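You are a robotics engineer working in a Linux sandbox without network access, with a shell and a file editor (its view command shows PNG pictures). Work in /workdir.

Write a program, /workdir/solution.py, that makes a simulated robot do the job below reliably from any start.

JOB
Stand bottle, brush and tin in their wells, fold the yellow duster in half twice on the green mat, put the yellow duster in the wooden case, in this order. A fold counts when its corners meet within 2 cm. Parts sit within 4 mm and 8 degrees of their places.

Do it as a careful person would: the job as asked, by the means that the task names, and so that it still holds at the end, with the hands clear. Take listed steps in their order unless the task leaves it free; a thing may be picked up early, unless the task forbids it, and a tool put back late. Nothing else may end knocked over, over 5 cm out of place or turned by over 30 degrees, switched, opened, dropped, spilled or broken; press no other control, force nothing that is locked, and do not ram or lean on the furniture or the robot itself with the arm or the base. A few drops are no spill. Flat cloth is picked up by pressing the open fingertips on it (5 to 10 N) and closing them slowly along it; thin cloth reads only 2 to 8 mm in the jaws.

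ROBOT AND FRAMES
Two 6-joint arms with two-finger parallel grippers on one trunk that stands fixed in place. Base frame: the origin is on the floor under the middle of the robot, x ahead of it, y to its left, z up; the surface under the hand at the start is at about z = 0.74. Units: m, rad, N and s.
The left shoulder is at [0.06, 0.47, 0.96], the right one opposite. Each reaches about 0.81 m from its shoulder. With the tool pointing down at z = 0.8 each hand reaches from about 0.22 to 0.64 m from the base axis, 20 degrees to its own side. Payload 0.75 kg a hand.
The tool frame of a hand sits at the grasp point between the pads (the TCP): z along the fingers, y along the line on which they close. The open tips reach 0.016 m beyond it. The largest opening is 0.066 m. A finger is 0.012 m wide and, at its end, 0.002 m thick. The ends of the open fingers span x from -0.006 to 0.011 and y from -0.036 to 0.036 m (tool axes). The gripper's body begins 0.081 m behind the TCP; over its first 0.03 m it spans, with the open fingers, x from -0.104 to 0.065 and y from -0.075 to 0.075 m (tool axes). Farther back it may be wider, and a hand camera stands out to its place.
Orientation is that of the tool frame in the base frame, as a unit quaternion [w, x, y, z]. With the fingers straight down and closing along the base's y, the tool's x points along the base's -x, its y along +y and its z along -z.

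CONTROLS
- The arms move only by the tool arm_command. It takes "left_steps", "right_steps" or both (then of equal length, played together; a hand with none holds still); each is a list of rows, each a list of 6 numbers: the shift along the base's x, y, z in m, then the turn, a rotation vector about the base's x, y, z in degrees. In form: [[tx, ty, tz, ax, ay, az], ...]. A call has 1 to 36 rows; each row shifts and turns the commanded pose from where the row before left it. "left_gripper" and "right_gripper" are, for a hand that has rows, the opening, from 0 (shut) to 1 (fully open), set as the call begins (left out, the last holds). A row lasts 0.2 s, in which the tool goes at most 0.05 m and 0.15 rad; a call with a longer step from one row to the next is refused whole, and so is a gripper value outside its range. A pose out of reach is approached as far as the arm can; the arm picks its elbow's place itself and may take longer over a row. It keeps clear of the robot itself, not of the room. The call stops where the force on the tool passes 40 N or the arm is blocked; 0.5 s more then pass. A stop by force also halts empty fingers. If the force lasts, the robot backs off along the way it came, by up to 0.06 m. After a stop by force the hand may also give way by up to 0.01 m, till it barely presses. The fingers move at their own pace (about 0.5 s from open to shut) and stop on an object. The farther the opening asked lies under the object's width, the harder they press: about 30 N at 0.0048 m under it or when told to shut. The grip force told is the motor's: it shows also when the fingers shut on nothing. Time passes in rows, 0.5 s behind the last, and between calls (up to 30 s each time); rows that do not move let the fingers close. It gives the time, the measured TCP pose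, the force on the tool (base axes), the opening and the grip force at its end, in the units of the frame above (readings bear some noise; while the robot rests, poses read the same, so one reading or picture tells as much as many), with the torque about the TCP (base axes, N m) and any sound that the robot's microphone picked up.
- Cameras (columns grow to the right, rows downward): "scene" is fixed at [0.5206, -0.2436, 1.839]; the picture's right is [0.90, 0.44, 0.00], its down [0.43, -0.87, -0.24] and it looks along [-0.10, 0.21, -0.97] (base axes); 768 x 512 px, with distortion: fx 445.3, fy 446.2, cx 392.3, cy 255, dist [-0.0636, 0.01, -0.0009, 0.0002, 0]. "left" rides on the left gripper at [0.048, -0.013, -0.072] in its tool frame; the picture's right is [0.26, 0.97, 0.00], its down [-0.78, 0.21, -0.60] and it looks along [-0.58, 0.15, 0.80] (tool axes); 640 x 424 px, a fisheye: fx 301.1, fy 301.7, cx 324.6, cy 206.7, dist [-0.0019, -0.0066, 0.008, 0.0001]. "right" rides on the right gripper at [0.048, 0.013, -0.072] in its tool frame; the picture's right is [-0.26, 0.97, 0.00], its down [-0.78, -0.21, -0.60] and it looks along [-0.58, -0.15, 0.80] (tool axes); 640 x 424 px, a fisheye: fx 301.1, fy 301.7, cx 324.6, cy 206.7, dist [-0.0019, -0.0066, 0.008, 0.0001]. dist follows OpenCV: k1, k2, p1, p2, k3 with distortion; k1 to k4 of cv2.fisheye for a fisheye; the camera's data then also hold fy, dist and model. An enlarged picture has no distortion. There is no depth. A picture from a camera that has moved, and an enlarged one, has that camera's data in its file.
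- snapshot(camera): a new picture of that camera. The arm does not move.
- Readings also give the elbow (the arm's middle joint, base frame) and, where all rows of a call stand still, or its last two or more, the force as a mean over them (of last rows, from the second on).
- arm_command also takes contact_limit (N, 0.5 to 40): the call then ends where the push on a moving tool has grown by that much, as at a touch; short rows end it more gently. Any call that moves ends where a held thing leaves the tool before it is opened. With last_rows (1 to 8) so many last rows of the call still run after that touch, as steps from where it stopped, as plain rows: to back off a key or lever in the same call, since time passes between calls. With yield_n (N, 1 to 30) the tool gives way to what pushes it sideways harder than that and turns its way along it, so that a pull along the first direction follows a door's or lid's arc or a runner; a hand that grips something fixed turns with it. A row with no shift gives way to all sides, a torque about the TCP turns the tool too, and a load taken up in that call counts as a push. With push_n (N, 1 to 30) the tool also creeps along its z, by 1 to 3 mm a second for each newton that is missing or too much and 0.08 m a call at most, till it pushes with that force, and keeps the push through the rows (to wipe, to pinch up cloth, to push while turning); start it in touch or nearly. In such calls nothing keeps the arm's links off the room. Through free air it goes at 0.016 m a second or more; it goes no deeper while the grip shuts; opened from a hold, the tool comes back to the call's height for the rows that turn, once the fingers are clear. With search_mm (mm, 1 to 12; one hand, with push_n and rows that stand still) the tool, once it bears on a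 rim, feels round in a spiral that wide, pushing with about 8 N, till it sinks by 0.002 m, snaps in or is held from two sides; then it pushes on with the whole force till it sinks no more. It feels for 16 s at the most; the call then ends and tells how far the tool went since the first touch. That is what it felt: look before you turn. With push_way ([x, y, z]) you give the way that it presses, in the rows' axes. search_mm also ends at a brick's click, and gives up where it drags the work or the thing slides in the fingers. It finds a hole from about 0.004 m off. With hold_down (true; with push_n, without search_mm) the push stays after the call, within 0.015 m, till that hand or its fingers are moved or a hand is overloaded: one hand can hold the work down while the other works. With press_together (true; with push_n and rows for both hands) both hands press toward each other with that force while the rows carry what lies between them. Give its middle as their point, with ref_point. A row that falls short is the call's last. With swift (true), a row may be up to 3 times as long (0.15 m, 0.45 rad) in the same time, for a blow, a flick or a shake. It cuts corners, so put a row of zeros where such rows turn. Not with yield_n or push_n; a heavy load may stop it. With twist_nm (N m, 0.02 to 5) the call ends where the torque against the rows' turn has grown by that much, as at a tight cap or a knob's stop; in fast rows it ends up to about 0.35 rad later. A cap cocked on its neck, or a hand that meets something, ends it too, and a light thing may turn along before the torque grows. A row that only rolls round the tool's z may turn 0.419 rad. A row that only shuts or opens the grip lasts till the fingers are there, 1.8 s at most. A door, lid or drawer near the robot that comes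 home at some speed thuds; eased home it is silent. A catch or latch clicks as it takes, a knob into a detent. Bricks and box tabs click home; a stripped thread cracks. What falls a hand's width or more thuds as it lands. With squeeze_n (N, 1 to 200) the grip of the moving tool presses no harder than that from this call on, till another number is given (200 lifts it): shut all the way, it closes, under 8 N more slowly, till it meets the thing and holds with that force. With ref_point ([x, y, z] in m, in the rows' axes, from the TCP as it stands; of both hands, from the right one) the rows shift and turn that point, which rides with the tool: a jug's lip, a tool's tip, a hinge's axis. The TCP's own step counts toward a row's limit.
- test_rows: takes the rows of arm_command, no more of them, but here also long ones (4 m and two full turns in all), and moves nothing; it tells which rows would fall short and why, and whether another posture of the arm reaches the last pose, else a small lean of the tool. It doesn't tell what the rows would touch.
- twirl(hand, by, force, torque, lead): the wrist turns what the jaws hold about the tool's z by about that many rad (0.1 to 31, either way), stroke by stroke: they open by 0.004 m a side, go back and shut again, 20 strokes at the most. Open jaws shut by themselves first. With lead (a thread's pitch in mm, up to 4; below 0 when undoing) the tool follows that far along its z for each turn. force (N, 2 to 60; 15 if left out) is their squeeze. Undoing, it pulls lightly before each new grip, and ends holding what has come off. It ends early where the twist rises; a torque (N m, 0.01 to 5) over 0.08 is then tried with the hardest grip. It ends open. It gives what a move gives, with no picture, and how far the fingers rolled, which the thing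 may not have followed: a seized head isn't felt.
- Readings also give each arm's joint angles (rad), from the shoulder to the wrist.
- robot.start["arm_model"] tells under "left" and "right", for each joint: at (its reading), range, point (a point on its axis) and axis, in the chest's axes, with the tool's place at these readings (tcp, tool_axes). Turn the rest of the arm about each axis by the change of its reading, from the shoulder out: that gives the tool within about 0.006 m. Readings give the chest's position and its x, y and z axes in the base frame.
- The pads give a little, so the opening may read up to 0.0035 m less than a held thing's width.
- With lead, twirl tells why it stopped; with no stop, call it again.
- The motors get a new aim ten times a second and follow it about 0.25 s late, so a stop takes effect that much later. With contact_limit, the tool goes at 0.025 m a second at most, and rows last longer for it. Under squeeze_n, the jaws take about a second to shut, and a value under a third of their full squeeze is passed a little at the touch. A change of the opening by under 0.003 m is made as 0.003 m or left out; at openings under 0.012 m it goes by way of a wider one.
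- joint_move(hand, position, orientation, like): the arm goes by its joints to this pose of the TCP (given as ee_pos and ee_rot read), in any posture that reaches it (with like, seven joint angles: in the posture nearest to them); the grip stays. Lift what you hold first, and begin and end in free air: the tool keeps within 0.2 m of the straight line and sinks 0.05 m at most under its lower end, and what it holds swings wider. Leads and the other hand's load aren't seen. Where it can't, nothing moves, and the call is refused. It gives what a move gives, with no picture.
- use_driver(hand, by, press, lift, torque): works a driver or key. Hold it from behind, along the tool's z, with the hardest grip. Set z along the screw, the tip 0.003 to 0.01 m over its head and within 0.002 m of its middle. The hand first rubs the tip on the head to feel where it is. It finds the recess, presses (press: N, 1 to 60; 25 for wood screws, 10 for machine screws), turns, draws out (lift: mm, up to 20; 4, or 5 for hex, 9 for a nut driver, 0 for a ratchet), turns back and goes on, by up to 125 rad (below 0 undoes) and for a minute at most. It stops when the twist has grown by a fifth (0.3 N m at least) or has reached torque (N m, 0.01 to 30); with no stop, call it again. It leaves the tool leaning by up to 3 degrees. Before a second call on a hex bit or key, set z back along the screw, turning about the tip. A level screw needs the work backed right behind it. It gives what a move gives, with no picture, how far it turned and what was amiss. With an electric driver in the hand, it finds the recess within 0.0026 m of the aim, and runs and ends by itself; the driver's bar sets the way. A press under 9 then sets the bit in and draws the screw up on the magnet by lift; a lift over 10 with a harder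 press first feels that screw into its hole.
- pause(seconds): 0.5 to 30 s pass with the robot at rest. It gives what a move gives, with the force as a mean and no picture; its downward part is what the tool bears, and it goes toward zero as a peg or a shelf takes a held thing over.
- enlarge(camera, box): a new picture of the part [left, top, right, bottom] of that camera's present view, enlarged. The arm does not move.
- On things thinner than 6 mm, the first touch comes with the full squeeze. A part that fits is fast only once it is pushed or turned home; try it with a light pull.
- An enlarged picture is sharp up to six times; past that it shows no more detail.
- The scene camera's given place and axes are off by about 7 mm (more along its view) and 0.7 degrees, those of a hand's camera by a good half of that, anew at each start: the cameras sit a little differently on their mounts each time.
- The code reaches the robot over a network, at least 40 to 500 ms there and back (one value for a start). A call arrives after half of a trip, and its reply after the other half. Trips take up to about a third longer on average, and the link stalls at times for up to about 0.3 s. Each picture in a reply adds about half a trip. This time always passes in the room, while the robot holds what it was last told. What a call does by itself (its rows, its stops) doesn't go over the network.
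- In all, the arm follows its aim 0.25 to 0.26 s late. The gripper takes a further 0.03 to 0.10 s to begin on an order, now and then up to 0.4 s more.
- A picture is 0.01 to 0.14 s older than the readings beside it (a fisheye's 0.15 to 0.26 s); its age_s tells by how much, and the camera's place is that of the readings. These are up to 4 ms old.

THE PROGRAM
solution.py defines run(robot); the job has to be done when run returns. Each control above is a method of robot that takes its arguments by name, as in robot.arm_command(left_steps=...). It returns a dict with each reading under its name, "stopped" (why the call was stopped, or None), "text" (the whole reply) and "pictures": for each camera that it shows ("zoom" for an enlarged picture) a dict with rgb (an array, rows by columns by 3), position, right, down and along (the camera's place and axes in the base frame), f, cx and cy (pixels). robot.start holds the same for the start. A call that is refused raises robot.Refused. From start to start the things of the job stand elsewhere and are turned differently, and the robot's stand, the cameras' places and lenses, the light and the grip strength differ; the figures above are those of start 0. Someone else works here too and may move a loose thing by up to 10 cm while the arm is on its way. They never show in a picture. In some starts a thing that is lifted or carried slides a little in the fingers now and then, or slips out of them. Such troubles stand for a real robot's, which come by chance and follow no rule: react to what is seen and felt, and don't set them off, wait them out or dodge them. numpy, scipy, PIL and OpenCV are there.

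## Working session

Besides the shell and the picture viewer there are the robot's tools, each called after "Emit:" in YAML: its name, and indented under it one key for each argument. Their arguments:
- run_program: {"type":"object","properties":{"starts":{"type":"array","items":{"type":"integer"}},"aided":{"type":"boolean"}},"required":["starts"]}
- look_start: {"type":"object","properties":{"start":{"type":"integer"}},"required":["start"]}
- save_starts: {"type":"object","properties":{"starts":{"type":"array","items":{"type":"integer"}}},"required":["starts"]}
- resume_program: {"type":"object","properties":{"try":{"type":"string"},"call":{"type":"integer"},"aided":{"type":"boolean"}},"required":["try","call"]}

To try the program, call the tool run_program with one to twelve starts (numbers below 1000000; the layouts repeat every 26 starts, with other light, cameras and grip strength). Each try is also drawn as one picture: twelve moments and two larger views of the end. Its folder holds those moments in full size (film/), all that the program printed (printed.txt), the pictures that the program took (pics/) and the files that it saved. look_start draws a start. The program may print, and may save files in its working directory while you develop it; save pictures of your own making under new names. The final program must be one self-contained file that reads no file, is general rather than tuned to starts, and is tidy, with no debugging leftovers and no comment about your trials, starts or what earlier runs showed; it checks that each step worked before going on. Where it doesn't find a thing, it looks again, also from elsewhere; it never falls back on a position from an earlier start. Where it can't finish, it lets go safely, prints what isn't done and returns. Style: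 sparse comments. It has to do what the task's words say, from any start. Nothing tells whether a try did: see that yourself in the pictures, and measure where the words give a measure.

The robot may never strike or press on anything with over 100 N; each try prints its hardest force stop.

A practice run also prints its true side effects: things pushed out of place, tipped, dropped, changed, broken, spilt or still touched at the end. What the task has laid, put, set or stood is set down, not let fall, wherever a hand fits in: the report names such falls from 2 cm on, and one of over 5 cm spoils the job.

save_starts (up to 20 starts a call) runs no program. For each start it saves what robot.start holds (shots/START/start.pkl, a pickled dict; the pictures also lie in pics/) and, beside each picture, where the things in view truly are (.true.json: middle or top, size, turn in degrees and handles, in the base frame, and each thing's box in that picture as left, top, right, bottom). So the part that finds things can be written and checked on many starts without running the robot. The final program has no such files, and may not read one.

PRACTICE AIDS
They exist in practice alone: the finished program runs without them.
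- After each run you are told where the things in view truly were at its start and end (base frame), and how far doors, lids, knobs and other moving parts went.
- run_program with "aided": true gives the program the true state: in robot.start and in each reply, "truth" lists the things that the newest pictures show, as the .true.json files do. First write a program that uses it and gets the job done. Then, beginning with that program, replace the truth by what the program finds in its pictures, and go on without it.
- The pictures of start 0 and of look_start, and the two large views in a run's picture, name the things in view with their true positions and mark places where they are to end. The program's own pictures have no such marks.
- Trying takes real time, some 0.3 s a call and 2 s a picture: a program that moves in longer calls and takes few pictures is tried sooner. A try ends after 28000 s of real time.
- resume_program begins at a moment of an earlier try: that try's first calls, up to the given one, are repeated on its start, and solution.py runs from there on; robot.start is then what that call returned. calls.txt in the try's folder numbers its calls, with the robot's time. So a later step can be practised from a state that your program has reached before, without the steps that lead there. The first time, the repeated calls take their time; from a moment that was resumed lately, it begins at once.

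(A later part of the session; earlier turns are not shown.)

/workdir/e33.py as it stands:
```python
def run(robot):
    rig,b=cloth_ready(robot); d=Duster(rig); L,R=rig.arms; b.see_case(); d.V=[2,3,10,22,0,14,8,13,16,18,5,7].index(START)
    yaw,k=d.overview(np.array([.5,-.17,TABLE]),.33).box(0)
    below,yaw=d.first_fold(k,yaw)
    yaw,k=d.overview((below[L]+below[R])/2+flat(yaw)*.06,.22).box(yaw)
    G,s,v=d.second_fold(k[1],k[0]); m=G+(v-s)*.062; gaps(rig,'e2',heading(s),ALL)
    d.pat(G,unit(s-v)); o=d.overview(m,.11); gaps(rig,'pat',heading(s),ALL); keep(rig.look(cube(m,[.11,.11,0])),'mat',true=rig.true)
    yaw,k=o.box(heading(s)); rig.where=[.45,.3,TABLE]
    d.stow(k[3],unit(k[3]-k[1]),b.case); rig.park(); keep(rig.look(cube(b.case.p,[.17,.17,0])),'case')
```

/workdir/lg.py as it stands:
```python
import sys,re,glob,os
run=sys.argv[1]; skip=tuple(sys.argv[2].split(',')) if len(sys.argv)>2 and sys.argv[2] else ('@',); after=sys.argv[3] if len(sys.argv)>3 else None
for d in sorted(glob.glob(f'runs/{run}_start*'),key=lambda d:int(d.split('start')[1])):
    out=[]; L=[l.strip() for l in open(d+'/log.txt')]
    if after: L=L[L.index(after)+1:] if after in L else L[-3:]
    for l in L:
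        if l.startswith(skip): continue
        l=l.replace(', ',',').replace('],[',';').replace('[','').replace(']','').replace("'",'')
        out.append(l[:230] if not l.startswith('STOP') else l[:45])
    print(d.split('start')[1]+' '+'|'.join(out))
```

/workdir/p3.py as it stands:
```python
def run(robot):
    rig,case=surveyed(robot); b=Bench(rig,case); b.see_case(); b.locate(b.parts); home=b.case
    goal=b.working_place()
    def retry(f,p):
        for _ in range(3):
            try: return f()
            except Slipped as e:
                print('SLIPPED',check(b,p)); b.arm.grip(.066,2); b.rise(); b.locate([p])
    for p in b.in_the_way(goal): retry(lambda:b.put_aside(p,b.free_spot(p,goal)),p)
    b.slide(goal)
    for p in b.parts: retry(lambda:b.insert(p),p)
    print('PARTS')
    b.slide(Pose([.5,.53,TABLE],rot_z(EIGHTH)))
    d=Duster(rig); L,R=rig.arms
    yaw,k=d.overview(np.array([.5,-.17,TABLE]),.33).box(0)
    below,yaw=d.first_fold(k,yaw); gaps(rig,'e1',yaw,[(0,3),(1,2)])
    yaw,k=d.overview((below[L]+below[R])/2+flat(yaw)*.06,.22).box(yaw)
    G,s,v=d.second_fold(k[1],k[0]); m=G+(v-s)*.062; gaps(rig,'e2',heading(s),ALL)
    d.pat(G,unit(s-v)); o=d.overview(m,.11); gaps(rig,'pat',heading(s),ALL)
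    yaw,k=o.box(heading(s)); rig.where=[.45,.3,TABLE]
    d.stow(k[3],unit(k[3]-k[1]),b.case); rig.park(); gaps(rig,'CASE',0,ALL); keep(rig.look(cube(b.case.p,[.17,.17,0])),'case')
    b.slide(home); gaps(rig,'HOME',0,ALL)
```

Emit:
run_program:
  starts: [2,3,10,22,0,14,8,13]
  aided: true

```text
start 2: the program ran to its end; ended at 195 s after 124 calls; force stops 1, the hardest at 40 N; side effects: none; picture: runs/057_start2/film.png
truly, at the start (base frame, m): fluid bottle middle [0.62, 0.411, 0.782], turned -1.0 degrees; record brush middle [0.516, 0.405, 0.759], turned -2.0 degrees; putty tin middle [0.314, 0.382, 0.757], turned -145.0 degrees; yellow duster middle [0.555, -0.097, 0.74], its own corners [[0.384, 0.004, 0.741], [0.474, -0.271, 0.741], [0.717, -0.196, 0.741], [0.627, 0.078, 0.743]], 100% lying open; green mat top [0.435, 0.07, 0.74], turned 90.0 degrees; wooden case top [0.496, 0.21, 0.745], turned -90.0 degrees
truly, at the end (base frame, m): fluid bottle middle [0.651, 0.446, 0.782], turned -77.0 degrees; record brush middle [0.491, 0.695, 0.759], turned 43.0 degrees; putty tin middle [0.302, 0.514, 0.757], turned -95.0 degrees; yellow duster middle [0.483, 0.45, 0.757], its own corners [[0.493, 0.348, 0.745], [0.454, 0.592, 0.748], [0.46, 0.602, 0.746], [0.469, 0.356, 0.741]], 41% lying open; green mat top [0.435, 0.07, 0.74], turned 90.0 degrees; wooden case top [0.471, 0.511, 0.745], turned -47.0 degrees; switch spacer middle [0.475, -0.632, 0.807], turned -90.0 degrees; switch spacer middle [0.475, -0.568, 0.807], turned -90.0 degrees; green wafer middle [0.475, -0.6, 0.795], turned -90.0 degrees; switch spacer middle [0.475, -0.632, 0.783], turned -90.0 degrees; switch spacer middle [0.475, -0.568, 0.783], turned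 -90.0 degrees; selector base middle [0.475, -0.6, 0.8], turned -90.0 degrees; new wafer middle [0.45, -0.795, 0.765], turned -90.0 degrees; wooden case middle [0.492, 0.531, 0.755], turned -47.0 degrees; scale plate middle [0.545, -0.795, 0.764], turned -90.0 degrees; parking board middle [0.55, -0.795, 0.751], turned -90.0 degrees

start 3: the program ran to its end; ended at 204 s after 121 calls; force stops 0; side effects: none; picture: runs/057_start3/film.png
truly, at the start (base frame, m): fluid bottle middle [0.598, 0.371, 0.782], turned 158.0 degrees; record brush middle [0.685, 0.352, 0.759], turned 141.0 degrees; putty tin middle [0.308, 0.308, 0.757], turned 151.0 degrees; yellow duster middle [0.498, -0.175, 0.74], its own corners [[0.372, -0.02, 0.741], [0.362, -0.309, 0.741], [0.615, -0.323, 0.741], [0.625, -0.035, 0.743]], 100% lying open; green mat top [0.435, 0.02, 0.74], turned 90.0 degrees; wooden case top [0.496, 0.16, 0.745], turned -90.0 degrees
truly, at the end (base frame, m): fluid bottle middle [0.644, 0.423, 0.782], turned 30.0 degrees; record brush middle [0.685, 0.352, 0.759], turned 141.0 degrees; putty tin middle [0.246, 0.33, 0.757], turned -135.0 degrees; yellow duster middle [0.471, 0.476, 0.756], its own corners [[0.449, 0.376, 0.741], [0.458, 0.597, 0.746], [0.473, 0.626, 0.746], [0.4, 0.375, 0.741]], 40% lying open; green mat top [0.435, 0.02, 0.74], turned 90.0 degrees; wooden case top [0.472, 0.51, 0.745], turned -47.0 degrees; switch spacer middle [0.475, -0.682, 0.807], turned -90.0 degrees; switch spacer middle [0.475, -0.618, 0.807], turned -90.0 degrees; green wafer middle [0.475, -0.65, 0.795], turned -90.0 degrees; switch spacer middle [0.475, -0.618, 0.783], turned -90.0 degrees; selector base middle [0.475, -0.65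, 0.8], turned -90.0 degrees; new wafer middle [0.45, -0.845, 0.765], turned -90.0 degrees; wooden case middle [0.494, 0.529, 0.755], turned -47.0 degrees; scrap tray middle [0.49, -0.45, 0.752], turned -90.0 degrees; scale plate middle [0.545, -0.845, 0.764], turned -90.0 degrees; parking board middle [0.55, -0.845, 0.751], turned -90.0 degrees

start 10: the program ran to its end; ended at 220 s after 119 calls; force stops 0; side effects: none; picture: runs/057_start10/film.png
truly, at the start (base frame, m): fluid bottle middle [0.644, 0.43, 0.782], turned 54.0 degrees; record brush middle [0.479, 0.422, 0.759], turned 15.0 degrees; putty tin middle [0.575, 0.385, 0.757], turned -39.0 degrees; yellow duster middle [0.55, -0.104, 0.74], its own corners [[0.44, 0.063, 0.741], [0.401, -0.224, 0.741], [0.651, -0.264, 0.741], [0.691, 0.022, 0.743]], 100% lying open; green mat top [0.435, 0.07, 0.74], turned 90.0 degrees; wooden case top [0.496, 0.21, 0.745], turned -90.0 degrees; wooden case middle [0.525, 0.21, 0.755], turned -90.0 degrees
truly, at the end (base frame, m): fluid bottle middle [0.66, 0.434, 0.782], turned 40.0 degrees; record brush middle [0.617, 0.598, 0.759], turned -54.0 degrees; putty tin middle [0.68, 0.52, 0.757], turned 96.0 degrees; yellow duster middle [0.459, 0.501, 0.753], its own corners [[0.487, 0.579, 0.751], [0.467, 0.588, 0.746], [0.464, 0.594, 0.746], [0.487, 0.559, 0.746]], 27% lying open; green mat top [0.435, 0.07, 0.74], turned 90.0 degrees; wooden case top [0.472, 0.501, 0.745], turned -54.0 degrees; switch spacer middle [0.475, -0.632, 0.807], turned -90.0 degrees; green wafer middle [0.475, -0.6, 0.795], turned -90.0 degrees; switch spacer middle [0.475, -0.568, 0.807], turned -90.0 degrees; switch spacer middle [0.475, -0.568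, 0.783], turned -90.0 degrees; new wafer middle [0.45, -0.795, 0.765], turned -90.0 degrees; selector base middle [0.475, -0.6, 0.8], turned -90.0 degrees; wooden case middle [0.496, 0.518, 0.755], turned -54.0 degrees; scale plate middle [0.545, -0.795, 0.764], turned -90.0 degrees; parking board middle [0.55, -0.795, 0.751], turned -90.0 degrees

start 22: the program ran to its end; ended at 179 s after 112 calls; force stops 1, the hardest at 46 N; side effects: none; picture: runs/057_start22/film.png
truly, at the start (base frame, m): fluid bottle middle [0.701, 0.239, 0.782], turned -169.0 degrees; record brush middle [0.372, 0.361, 0.759], turned 133.0 degrees; putty tin middle [0.455, 0.34, 0.757], turned 44.0 degrees; yellow duster middle [0.549, -0.145, 0.74], its own corners [[0.435, 0.018, 0.741], [0.403, -0.27, 0.741], [0.655, -0.303, 0.741], [0.686, -0.015, 0.743]], 100% lying open; green mat top [0.435, 0.02, 0.74], turned 90.0 degrees; wooden case top [0.496, 0.16, 0.745], turned -90.0 degrees; wooden case middle [0.525, 0.16, 0.755], turned -90.0 degrees
truly, at the end (base frame, m): fluid bottle middle [0.701, 0.239, 0.782], turned -169.0 degrees; record brush middle [0.354, 0.411, 0.759], turned 134.0 degrees; putty tin middle [0.438, 0.39, 0.757], turned -16.0 degrees; yellow duster middle [0.368, 0.224, 0.761], its own corners [[0.44, 0.361, 0.759], [0.314, 0.137, 0.75], [0.329, 0.12, 0.741], [0.426, 0.342, 0.75]], 30% lying open; green mat top [0.435, 0.02, 0.74], turned 90.0 degrees; wooden case top [0.375, 0.265, 0.745], turned -92.0 degrees; switch spacer middle [0.475, -0.682, 0.807], turned -90.0 degrees; switch spacer middle [0.475, -0.618, 0.807], turned -90.0 degrees; green wafer middle [0.475, -0.65, 0.795], turned -90.0 degrees; switch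 spacer middle [0.475, -0.618, 0.783], turned -90.0 degrees; selector base middle [0.475, -0.65, 0.8], turned -90.0 degrees; new wafer middle [0.45, -0.845, 0.765], turned -90.0 degrees; scrap tray middle [0.49, -0.45, 0.752], turned -90.0 degrees; scale plate middle [0.545, -0.845, 0.764], turned -90.0 degrees; parking board middle [0.55, -0.845, 0.751], turned -90.0 degrees

start 0: the program ran to its end; ended at 222 s after 117 calls; force stops 0; side effects: none; picture: runs/057_start0/film.png
truly, at the start (base frame, m): fluid bottle middle [0.514, 0.292, 0.782], turned -84.0 degrees; record brush middle [0.303, 0.301, 0.759], turned 68.0 degrees; putty tin middle [0.591, 0.306, 0.757], turned -131.0 degrees; yellow duster middle [0.525, -0.204, 0.74], its own corners [[0.407, -0.043, 0.741], [0.382, -0.331, 0.741], [0.634, -0.359, 0.741], [0.659, -0.071, 0.743]], 100% lying open; green mat top [0.435, -0.03, 0.74], turned 90.0 degrees; wooden case top [0.496, 0.11, 0.745], turned -90.0 degrees; wooden case middle [0.525, 0.11, 0.755], turned -90.0 degrees
truly, at the end (base frame, m): fluid bottle middle [0.457, 0.68, 0.782], turned -152.0 degrees; record brush middle [0.242, 0.34, 0.759], turned 89.0 degrees; putty tin middle [0.606, 0.333, 0.757], turned -180.0 degrees; yellow duster middle [0.443, 0.496, 0.758], its own corners [[0.473, 0.606, 0.752], [0.443, 0.608, 0.749], [0.429, 0.6, 0.746], [0.471, 0.37, 0.766]], 32% lying open; green mat top [0.435, -0.03, 0.74], turned 90.0 degrees; wooden case top [0.46, 0.518, 0.745], turned -47.0 degrees; switch spacer middle [0.475, -0.668, 0.807], turned -90.0 degrees; switch spacer middle [0.475, -0.732, 0.807], turned -90.0 degrees; green wafer middle [0.475, -0.7, 0.795], turned -90.0 degrees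; switch spacer middle [0.475, -0.668, 0.783], turned -90.0 degrees; selector base middle [0.475, -0.7, 0.8], turned -90.0 degrees; wooden case middle [0.481, 0.537, 0.755], turned -47.0 degrees; scrap tray middle [0.49, -0.5, 0.752], turned -90.0 degrees; new wafer middle [0.45, -0.895, 0.765], turned -90.0 degrees

start 14: the program ran to its end; ended at 95 s after 52 calls; force stops 0; side effects: rc cloth is still touched; picture: runs/057_start14/film.png
truly, at the start (base frame, m): fluid bottle middle [0.555, 0.272, 0.782], turned -86.0 degrees; record brush middle [0.319, 0.129, 0.759], turned -114.0 degrees; putty tin middle [0.406, 0.213, 0.757], turned -65.0 degrees; yellow duster middle [0.464, -0.269, 0.74], its own corners [[0.341, -0.111, 0.741], [0.325, -0.4, 0.741], [0.578, -0.42, 0.741], [0.594, -0.132, 0.743]], 100% lying open; green mat top [0.435, -0.08, 0.74], turned 90.0 degrees; wooden case top [0.496, 0.06, 0.745], turned -90.0 degrees; wooden case middle [0.525, 0.06, 0.755], turned -90.0 degrees
truly, at the end (base frame, m): fluid bottle middle [0.486, 0.674, 0.782], turned -57.0 degrees; record brush middle [0.252, 0.175, 0.759], turned -91.0 degrees; putty tin middle [0.313, 0.518, 0.757], turned -38.0 degrees; yellow duster middle [0.457, -0.272, 0.742], its own corners [[0.343, -0.129, 0.741], [0.336, -0.403, 0.747], [0.557, -0.425, 0.741], [0.588, -0.138, 0.743]], 94% lying open; green mat top [0.435, -0.08, 0.74], turned 90.0 degrees; wooden case top [0.48, 0.506, 0.745], turned -48.0 degrees; scrap tray middle [0.49, -0.55, 0.752], turned -90.0 degrees

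start 8: the program ran to its end; ended at 55 s after 32 calls; force stops 0; side effects: none; picture: runs/057_start8/film.png
truly, at the start (base frame, m): fluid bottle middle [0.702, 0.256, 0.782], turned 22.0 degrees; record brush middle [0.578, 0.409, 0.759], turned -168.0 degrees; putty tin middle [0.467, 0.426, 0.757], turned 88.0 degrees; yellow duster middle [0.501, -0.119, 0.74], its own corners [[0.337, -0.006, 0.741], [0.408, -0.287, 0.741], [0.655, -0.23, 0.741], [0.584, 0.051, 0.743]], 100% lying open; green mat top [0.435, 0.07, 0.74], turned 90.0 degrees; wooden case top [0.496, 0.21, 0.745], turned -90.0 degrees; wooden case middle [0.525, 0.21, 0.755], turned -90.0 degrees
truly, at the end (base frame, m): fluid bottle middle [0.702, 0.256, 0.782], turned 22.0 degrees; record brush middle [0.665, 0.563, 0.759], turned 132.0 degrees; yellow duster middle [0.501, -0.119, 0.74], its own corners [[0.337, -0.006, 0.741], [0.408, -0.287, 0.741], [0.655, -0.23, 0.741], [0.584, 0.051, 0.743]], 100% lying open; green mat top [0.435, 0.07, 0.74], turned 90.0 degrees; wooden case top [0.482, 0.506, 0.745], turned -48.0 degrees; scrap tray middle [0.49, -0.4, 0.752], turned -90.0 degrees; selector base middle [0.475, -0.6, 0.8], turned -90.0 degrees

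start 13: the program ran to its end; ended at 241 s after 117 calls; force stops 2, the hardest at 42 N; side effects: none; picture: runs/057_start13/film.png
truly, at the start (base frame, m): fluid bottle middle [0.661, 0.303, 0.782], turned -94.0 degrees; record brush middle [0.467, 0.367, 0.759], turned -27.0 degrees; putty tin middle [0.346, 0.286, 0.757], turned -169.0 degrees; yellow duster middle [0.499, -0.167, 0.74], its own corners [[0.367, -0.018, 0.741], [0.369, -0.307, 0.741], [0.622, -0.31, 0.741], [0.62, -0.021, 0.743]], 100% lying open; green mat top [0.435, 0.02, 0.74], turned 90.0 degrees; wooden case top [0.496, 0.16, 0.745], turned -90.0 degrees; wooden case middle [0.525, 0.16, 0.755], turned -90.0 degrees
truly, at the end (base frame, m): fluid bottle middle [0.661, 0.303, 0.782], turned -94.0 degrees; record brush middle [0.445, 0.411, 0.759], turned 2.0 degrees; putty tin middle [0.241, 0.323, 0.757], turned -42.0 degrees; yellow duster middle [0.357, 0.262, 0.758], its own corners [[0.414, 0.339, 0.746], [0.409, 0.356, 0.746], [0.417, 0.357, 0.749], [0.319, 0.154, 0.748]], 26% lying open; green mat top [0.435, 0.02, 0.74], turned 90.0 degrees; wooden case top [0.364, 0.284, 0.745], turned -86.0 degrees; switch spacer middle [0.475, -0.682, 0.807], turned -90.0 degrees; switch spacer middle [0.475, -0.618, 0.807], turned -90.0 degrees; green wafer middle [0.475, -0.65, 0.795], turned -90.0 degrees; switch spacer middle [0.475, -0.618, 0.783], turned -90.0 degrees; selector base middle [0.475, -0.65, 0.8], turned -90.0 degrees; new wafer middle [0.45, -0.845, 0.765], turned -90.0 degrees; scrap tray middle [0.49, -0.45, 0.752], turned -90.0 degrees; scale plate middle [0.545, -0.845, 0.764], turned -90.0 degrees; parking board middle [0.55, -0.845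, 0.751], turned -90.0 degrees
```

```bash
cd /workdir && python3 lg.py 057 wall,case
```

```text
0 scoop -0:1.9,-1:2.4|at 25,1;22,6|below -51 15 -1 16,2;10,0|off -1,1,1;0,-1,0|h1 8,-4,16;12,14,5|e1 2,-3,18;6,13,1|moved 0,0;0,0|scoop -0:2.2|up2 8,1,-8|G True 7,-11 9,-4|servo 1 1 -27,-19,19|held 21,4,6;-22,-18,29;-14,-12,36 max 48/53|e2 20,3,7;-1,11,16;-3,9,14 max 24/25|pat 20,3,7;-1,16,11;-6,12,11 max 27/28|deep 17,-11;10,12;4,12;-17,-25|scoop 3:2.4|up 10,-4,47;5,0,20;3,-2,33 max 10/48|in 236,25,-4;235,37,-21;229,27,-18 max 237/238|free 237,19,-6;235,36,-19;228,36,-19 max 238/238|CASE 236,9,-14;236,39,-17;228,52,-20 max 240/240
2 scoop 1:1.3,-2:1.5|at 23,0;23,0|below -54 24 2 5,0;-2,-2|off 1,1,1;0,-3,-1|h1 12,-10,16;7,6,7|e1 9,-5,7;9,7,4|moved 0,0;1,1|STOP row 1 (left hand): the force on the tool|scoop 3:3.8|up2 9,1,-5|G False 6,-8 2,-5|servo 3 -2 -25,-14,16|held 14,-9,0;-30,-19,25;-24,-14,34 max 45/52|e2 14,-10,0;-8,4,16;-8,5,18 max 26/32|pat 14,-10,0;-7,8,12;-5,6,11 max 27/30|deep 4,-16;-1,10;0,8;-22,-22|scoop 3:1.7|up 3,-18,2;-5,-10,17;0,2,29 max 20/34|in -6,-24,4;237,24,5;247,11,16 max 255/255|free -7,-24,4;235,25,6;246,16,5 max 256/256|CASE -7,-24,4;235,25,7;245,19,5 max 256/256
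3 scoop -0:1.7,-0:1.7|at 25,0;24,-1|below -51 15 -2 2,6;0,3|off 1,0,2;0,1,0|h1 8,-7,14;8,13,15|e1 6,0,2;6,9,10|moved 0,0;0,0|scoop -1:1.7|up2 3,0,-1|G True 3,2 2,-1|servo 2 -1 -10,-17,20|held 4,0,1;-6,-8,29;-6,-8,32 max 13/34|e2 4,3,0;5,2,19;0,1,19 max 5/20|z 3|pat 5,5,0;18,32,8;16,32,9 max 37/38|deep 7,-2;36,4;35,6;16,-1|scoop 0:2.3|up 8,-7,0;33,2,31;33,2,34 max 33/48|in -1,-47,0;255,-57,12;255,-57,15 max 261/261|free -1,-47,0;249,-51,7;257,-47,15 max 262/262|z 2|CASE 3,-49,0;224,-48,5;254,-62,5 max 261/261
8 EXC Trouble(a corner of the duster is not where it was seen) (run,1715),(first_fold,1188),(take_hem,1151)
10 scoop 1:2.2,-1:1.6|at 27,-3;25,2|below -50 18 1 -3,9;-2,5|off 1,0,0;-1,0,2|h1 8,-9,12;10,14,8|e1 11,-2,2;8,10,1|moved 0,0;0,0|scoop 2:2.2|up2 8,1,-1|G True 6,7 1,-8|servo 2 0 -19,-15,18|held 1,-3,0;-19,-10,26;-17,-9,32 max 22/37|e2 1,-3,0;-6,7,15;-5,6,17 max 12/20|pat 1,-3,0;-6,11,8;-3,12,9 max 16/18|deep -2,-3;4,12;7,10;-10,4|scoop 1:4.8|up 0,1,10;3,0,-1;6,4,7 max 7/11|in 1,1,10;3,0,0;6,4,8 max 7/10|free 8,4,12;10,10,3;13,8,5 max 15/16|CASE 20,3,5;26,24,0;31,28,0 max 42/42
13 STOP row 6 (left hand): the force on the tool|STOP row 1 (right hand): the force on the too|scoop 1:1.7,0:1.3|at 24,-1;22,2|below -53 25 1 0,5;1,3|off 0,0,1;-1,0,2|h1 3,-6,12;12,15,18|e1 5,0,2;5,10,5|moved 0,0;0,0|scoop 2:1.9|up2 6,1,-2|G True 9,2 4,1|servo 2 0 -22,-20,27|held 6,1,1;-16,-18,39;-13,-15,43 max 30/49|e2 6,1,2;-9,17,20;-2,4,17 max 22/29|z 6|pat 6,1,1;-8,23,1;0,16,8 max 26/26|deep 4,-4;14,19;12,9;-8,17|scoop 1:5.7|up -2,-5,37;6,0,45;4,-6,53 max 9/53|in 195,55,13;202,59,22;200,57,29 max 210/211|free 197,61,1;201,82,5;207,67,10 max 218/218|z 4|CASE 197,66,-2;206,81,-2;212,77,1 max 225/225
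14 scoop -1:0.0,1:2.1|scoop -1:0.0|scoop -1:0.0|EXC Trouble("the dusters corners could not be picked up") (run,1715),(first_fold,1188),(take_hem,1160)
22 STOP row 6 (left hand): the force on the tool|scoop 2:1.3,-0:1.6|at 24,-2;22,-3|below -46 -3 1 -3,1;-5,-1|off 1,1,0;0,-2,-1|h1 11,-11,16;4,7,12|e1 3,-11,11;11,5,4|moved 2,-1;-1,-1|scoop 38:0.0|up2 11,-4,4|G True -2,8 -11,-3|servo 0 None -50,-19,16|held -11,-3,11;-284,-8,4;-289,2,0 max 289/289|e2 -11,-3,11;-284,-8,4;-289,2,0 max 289/289|z 4|pat -4,4,12;-277,6,1;-290,-6,0 max 290/290|deep -1,5;-218,171;-235,169;-19,11|scoop 2:6.9|up 4,7,2;-198,157,-36;-212,155,-36 max 263/266|in 5,7,4;-224,-46,-20;-240,-74,-20 max 258/259|free 11,3,19;-220,-50,-7;-235,-78,-7 max 260/261|z 3|CASE 23,4,9;-222,-72,0;-223,-95,-9 max 265/266
```

```bash
cd /workdir && for s in 3 10 13 2; do echo == $s; grep -n "snapshot\|enlarge" runs/057_start$s/calls.txt | tail -22 | head -9 | cut -c1-70 | tr '\n' ';'; echo; done; sed -n '88,98p' runs/057_start3/calls.txt | cut -c1-150
```

```text
== 3
70:70 116.5 s snapshot;71:71 116.8 s enlarge;72:72 117.2 s enlarge;78:78 131.4 s snapshot;79:79 131.8 s enlarge;81:81 133.8 s snapshot;83:83 135.8 s snapshot;84:84 136.2 s enlarge;87:87 141.9 s snapshot;
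== 10
67:67 122.3 s snapshot;68:68 122.6 s enlarge;69:69 122.8 s enlarge;75:75 136.9 s snapshot;76:76 137.2 s enlarge;78:78 139.1 s snapshot;80:80 140.7 s snapshot;81:81 140.9 s enlarge;84:84 147.6 s snapshot;
== 13
65:65 125.3 s snapshot;66:66 125.9 s enlarge;67:67 126.7 s enlarge;73:73 142.7 s snapshot;74:74 143.4 s enlarge;76:76 146.5 s snapshot;78:78 149.2 s snapshot;79:79 150.0 s enlarge;82:82 161.6 s snapshot;
== 2
71:71 106.9 s enlarge;72:72 107.0 s enlarge;78:78 120.5 s snapshot;79:79 120.6 s enlarge;81:81 122.8 s snapshot;83:83 124.1 s snapshot;85:85 125.5 s snapshot;86:86 125.6 s enlarge;89:89 131.0 s snapshot;
88 146.3 s arm_command
89 146.6 s enlarge
90 150.4 s arm_command
91 152.9 s arm_command
92 156.0 s arm_command
93 157.8 s arm_command
94 161.5 s arm_command
95 161.7 s enlarge
96 162.0 s enlarge
97 162.3 s enlarge
98 166.2 s arm_command
```

```bash
cd /workdir; ls; wc -l src/*.py dev.py tail.py mk.sh e33.py p3.py; cat mk.sh; cat dev.py; cat tail.py
```

```text
__pycache__
base.py
cache
cache.sh
crop.py
dev.py
e27.py
e28.py
e29.py
e30.py
e31.py
e32.py
e33.py
film.py
kin.py
layouts.pkl
lg.py
lib0.py
mk.sh
mont.py
old
p1.py
p2.py
p3.py
pics
r1.py
runs
shots
show.py
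solution.py
sp.py
src
start0
t1.py
t10.py
t11.py
t12.py
t13.py
t14.py
t15.py
t16.py
t17.py
t18.py
t2.py
t3.py
t4.py
t5.py
t6.py
t7.py
t8.py
t9.py
tail.py
v
zm.sh
  175 src/a_geom.py
  245 src/b_arm.py
  273 src/c_fit.py
  155 src/d_survey.py
  140 src/e_parts.py
  324 src/f_cloth.py
  327 src/g_wells.py
   72 dev.py
    6 tail.py
    2 mk.sh
    9 e33.py
   22 p3.py
 1750 total
#!/bin/bash
cd /workdir; cat src/[a-y]_*.py dev.py "$@" tail.py > solution.py; python3 -m py_compile solution.py
import os, builtins
def print(*a,**k):
    if '/runs/' in os.getcwd():
        with open('log.txt','a') as f: builtins.print(*a,file=f)
    else: builtins.print(*a,**k)
START=int(os.getcwd().split('start')[-1]) if '/runs/' in os.getcwd() else 0
np.set_printoptions(precision=3,suppress=True,linewidth=200)
import pickle, json
def dump(tag,arm,goal=None):
    r=arm.pose; s=''
    if goal is not None: g=goal.gap(r); s=f'err {np.round(g[:3]*1e3,1)} {np.round(np.degrees(g[3:]),1)}'
    print(tag,arm.side[0],'t',arm.rig.state['t'],r.p.round(4),s,'F',arm.reading('force'),'w',arm.width,arm.rig.state['stopped'] or '')
def thing(r,name,key='centre'):
    return next((t for t in r['truth'] if t['name']==name and key in t),None)
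def cube(c,r):
    return np.array(c)+np.array([[a,b,d] for a in(-1,1) for b in(-1,1) for d in(-1,1)])*r
def load(path):
    p=json.load(open(path+'.json')); p['rgb']=cv2.imread(path+'.png')[...,::-1].copy(); return Picture(p)
def save_state(rig,case,name='state.pkl',**more):
    o=rig.overview
    pickle.dump(dict(arms=[(a.offsets,a.mount_error,a.mount.p,a.mount.R) for a in rig.arms],case=(case.p,case.R),view=(o.pose.p,o.pose.R),start=rig.robot.start,**more),open(name,'wb'))
def restore(robot,path):
    d=pickle.load(open(path,'rb')); now=robot.start; robot.start=d['start']; rig=Rig(robot); robot.start=now
    rig.state=robot.pause(seconds=.5)
    for a,(o,m,p,R) in zip(rig.arms,d['arms']):
        a.offsets,a.mount_error,a.mount=o,m,Pose(p,R); a.resync()
    rig.overview.pose=Pose(*d['view'])
    return rig,Pose(*d['case']),d
def surveyed(robot):
    rig=Rig(robot); rig.park(); f=f'/workdir/cache/{START}.pkl'
    if os.path.exists(f):
        d=pickle.load(open(f,'rb'))
        for a,(o,m,p,R) in zip(rig.arms,d['arms']):
            a.q=a.q+o-a.offsets; a.offsets,a.mount_error=o,m
        rig.overview.pose=Pose(*d['view']); return rig,Pose(*d['case'])
    sv=Survey(rig,find_case(rig)); sv.run(); save_state(rig,sv.case); return rig,sv.case
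def true_corners(rig):
    t=thing(rig.robot.enlarge(camera='scene',box=rig.overview.box(cube(getattr(rig,'where',[.42,.05,TABLE]),[.25,.35,0]))),'yellow duster'); rig.true=np.array(t['own_corners']); return rig.true
def mm(v,yaw=0): return (np.asarray(v)@rot_z(yaw)*1e3).round().astype(int).tolist()
def gaps(rig,tag,yaw,pairs):
    k=true_corners(rig); d=k[:,None]-k; print(tag,[mm(k[i]-k[j],yaw) for i,j in pairs],*(['max %.0f/%.0f'%(norm(d[...,:2]).max()*1e3,norm(d).max()*1e3)] if len(pairs)>2 else []))
def keep(pic,name,**more):
    pickle.dump(dict(pic=pic.__dict__|dict(rgb=pic.rgb,pose=(pic.pose.p,pic.pose.R),told=None,tool=(pic.tool.p,pic.tool.R) if hasattr(pic,'tool') else None),**more),open(name+'.pkl','wb'))
def fetch(path):
    d=pickle.load(open(path,'rb')); p=Picture.__new__(Picture); p.__dict__.update(d['pic']); p.pose=p.told=Pose(*p.pose); p.tool=p.tool and Pose(*p.tool); return p,d
def slide(rig,case,goal):
    L=rig.left; way=case.R.T@unit(goal-case.p); best=None
    for w in (way,-way):
        p=w/np.abs(w[:2]/(CASE_HALF-WALL/2)).max()
        side=0 if abs(p[0])>CASE_HALF[0]-WALL else 1
        p[1-side]=np.clip(p[1-side],*[(-.105,.045),(-.08,.08)][1-side])
        d=norm(case@p-SHOULDER['left'])
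        if best is None or d<best[0]: best=d,p,side
    _,p,side=best; R=tool_axes(case.yaw+[-np.pi/2,0][side]); p=case@p+UP*.013
    P=L.reach(p,R); rig.travel({L:P+UP*.1},grips={L:.035}); L.follow([P+UP*.03,P],.02); L.grip(0,4)
    L.follow([L.reach(p+(goal-case.p)*t,R) for t in np.linspace(0,1,5)[1:]],.015,free=False); L.grip(.03,3); L.follow([L.aim+UP*.1],free=False)
NAMES=dict(bottle='fluid bottle',brush='record brush',tin='putty tin',case='wooden case')
def tcase(r):
    t=thing(r,'wooden case','top')
    if t: R=rot_z(np.radians(t['yaw']+90)); return Pose(np.array(t['top'])+R@[.029,0,-.005],R)
def tpose(t,name):
    return Pose(np.array(t['centre'])-UP*t['size'][2]/2,rot_z(np.radians(t['yaw']+90*(name=='case'))))
def check(b,part):
    r=b.rig.robot.snapshot(camera='left')
    if 'truth' not in r: return ''
    t,c=thing(r,NAMES[part.name]),tcase(r)
    return 'T%s/%d'%(mm((c@part.well).p-tpose(t,part.name).p),t['tilt']) if t and c else 'T?'
ALL=[(0,3),(1,3),(2,3)]
def cloth_ready(robot):
    rig,case=surveyed(robot); b=Bench(rig,case); b.parts=[]; b.see_case=lambda guess=None: b.set_case(guess or b.case)
    b.slide(Pose([.4,.27,TABLE])); b.slide(Pose([.5,.53,TABLE],rot_z(EIGHTH))); del b.see_case
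    return rig,b

_run=run
def run(robot):
    import traceback
    try: _run(robot)
    except Exception as e: print('EXC',repr(e),[(f.name,f.lineno) for f in traceback.extract_tb(e.__traceback__)[-3:]])
```

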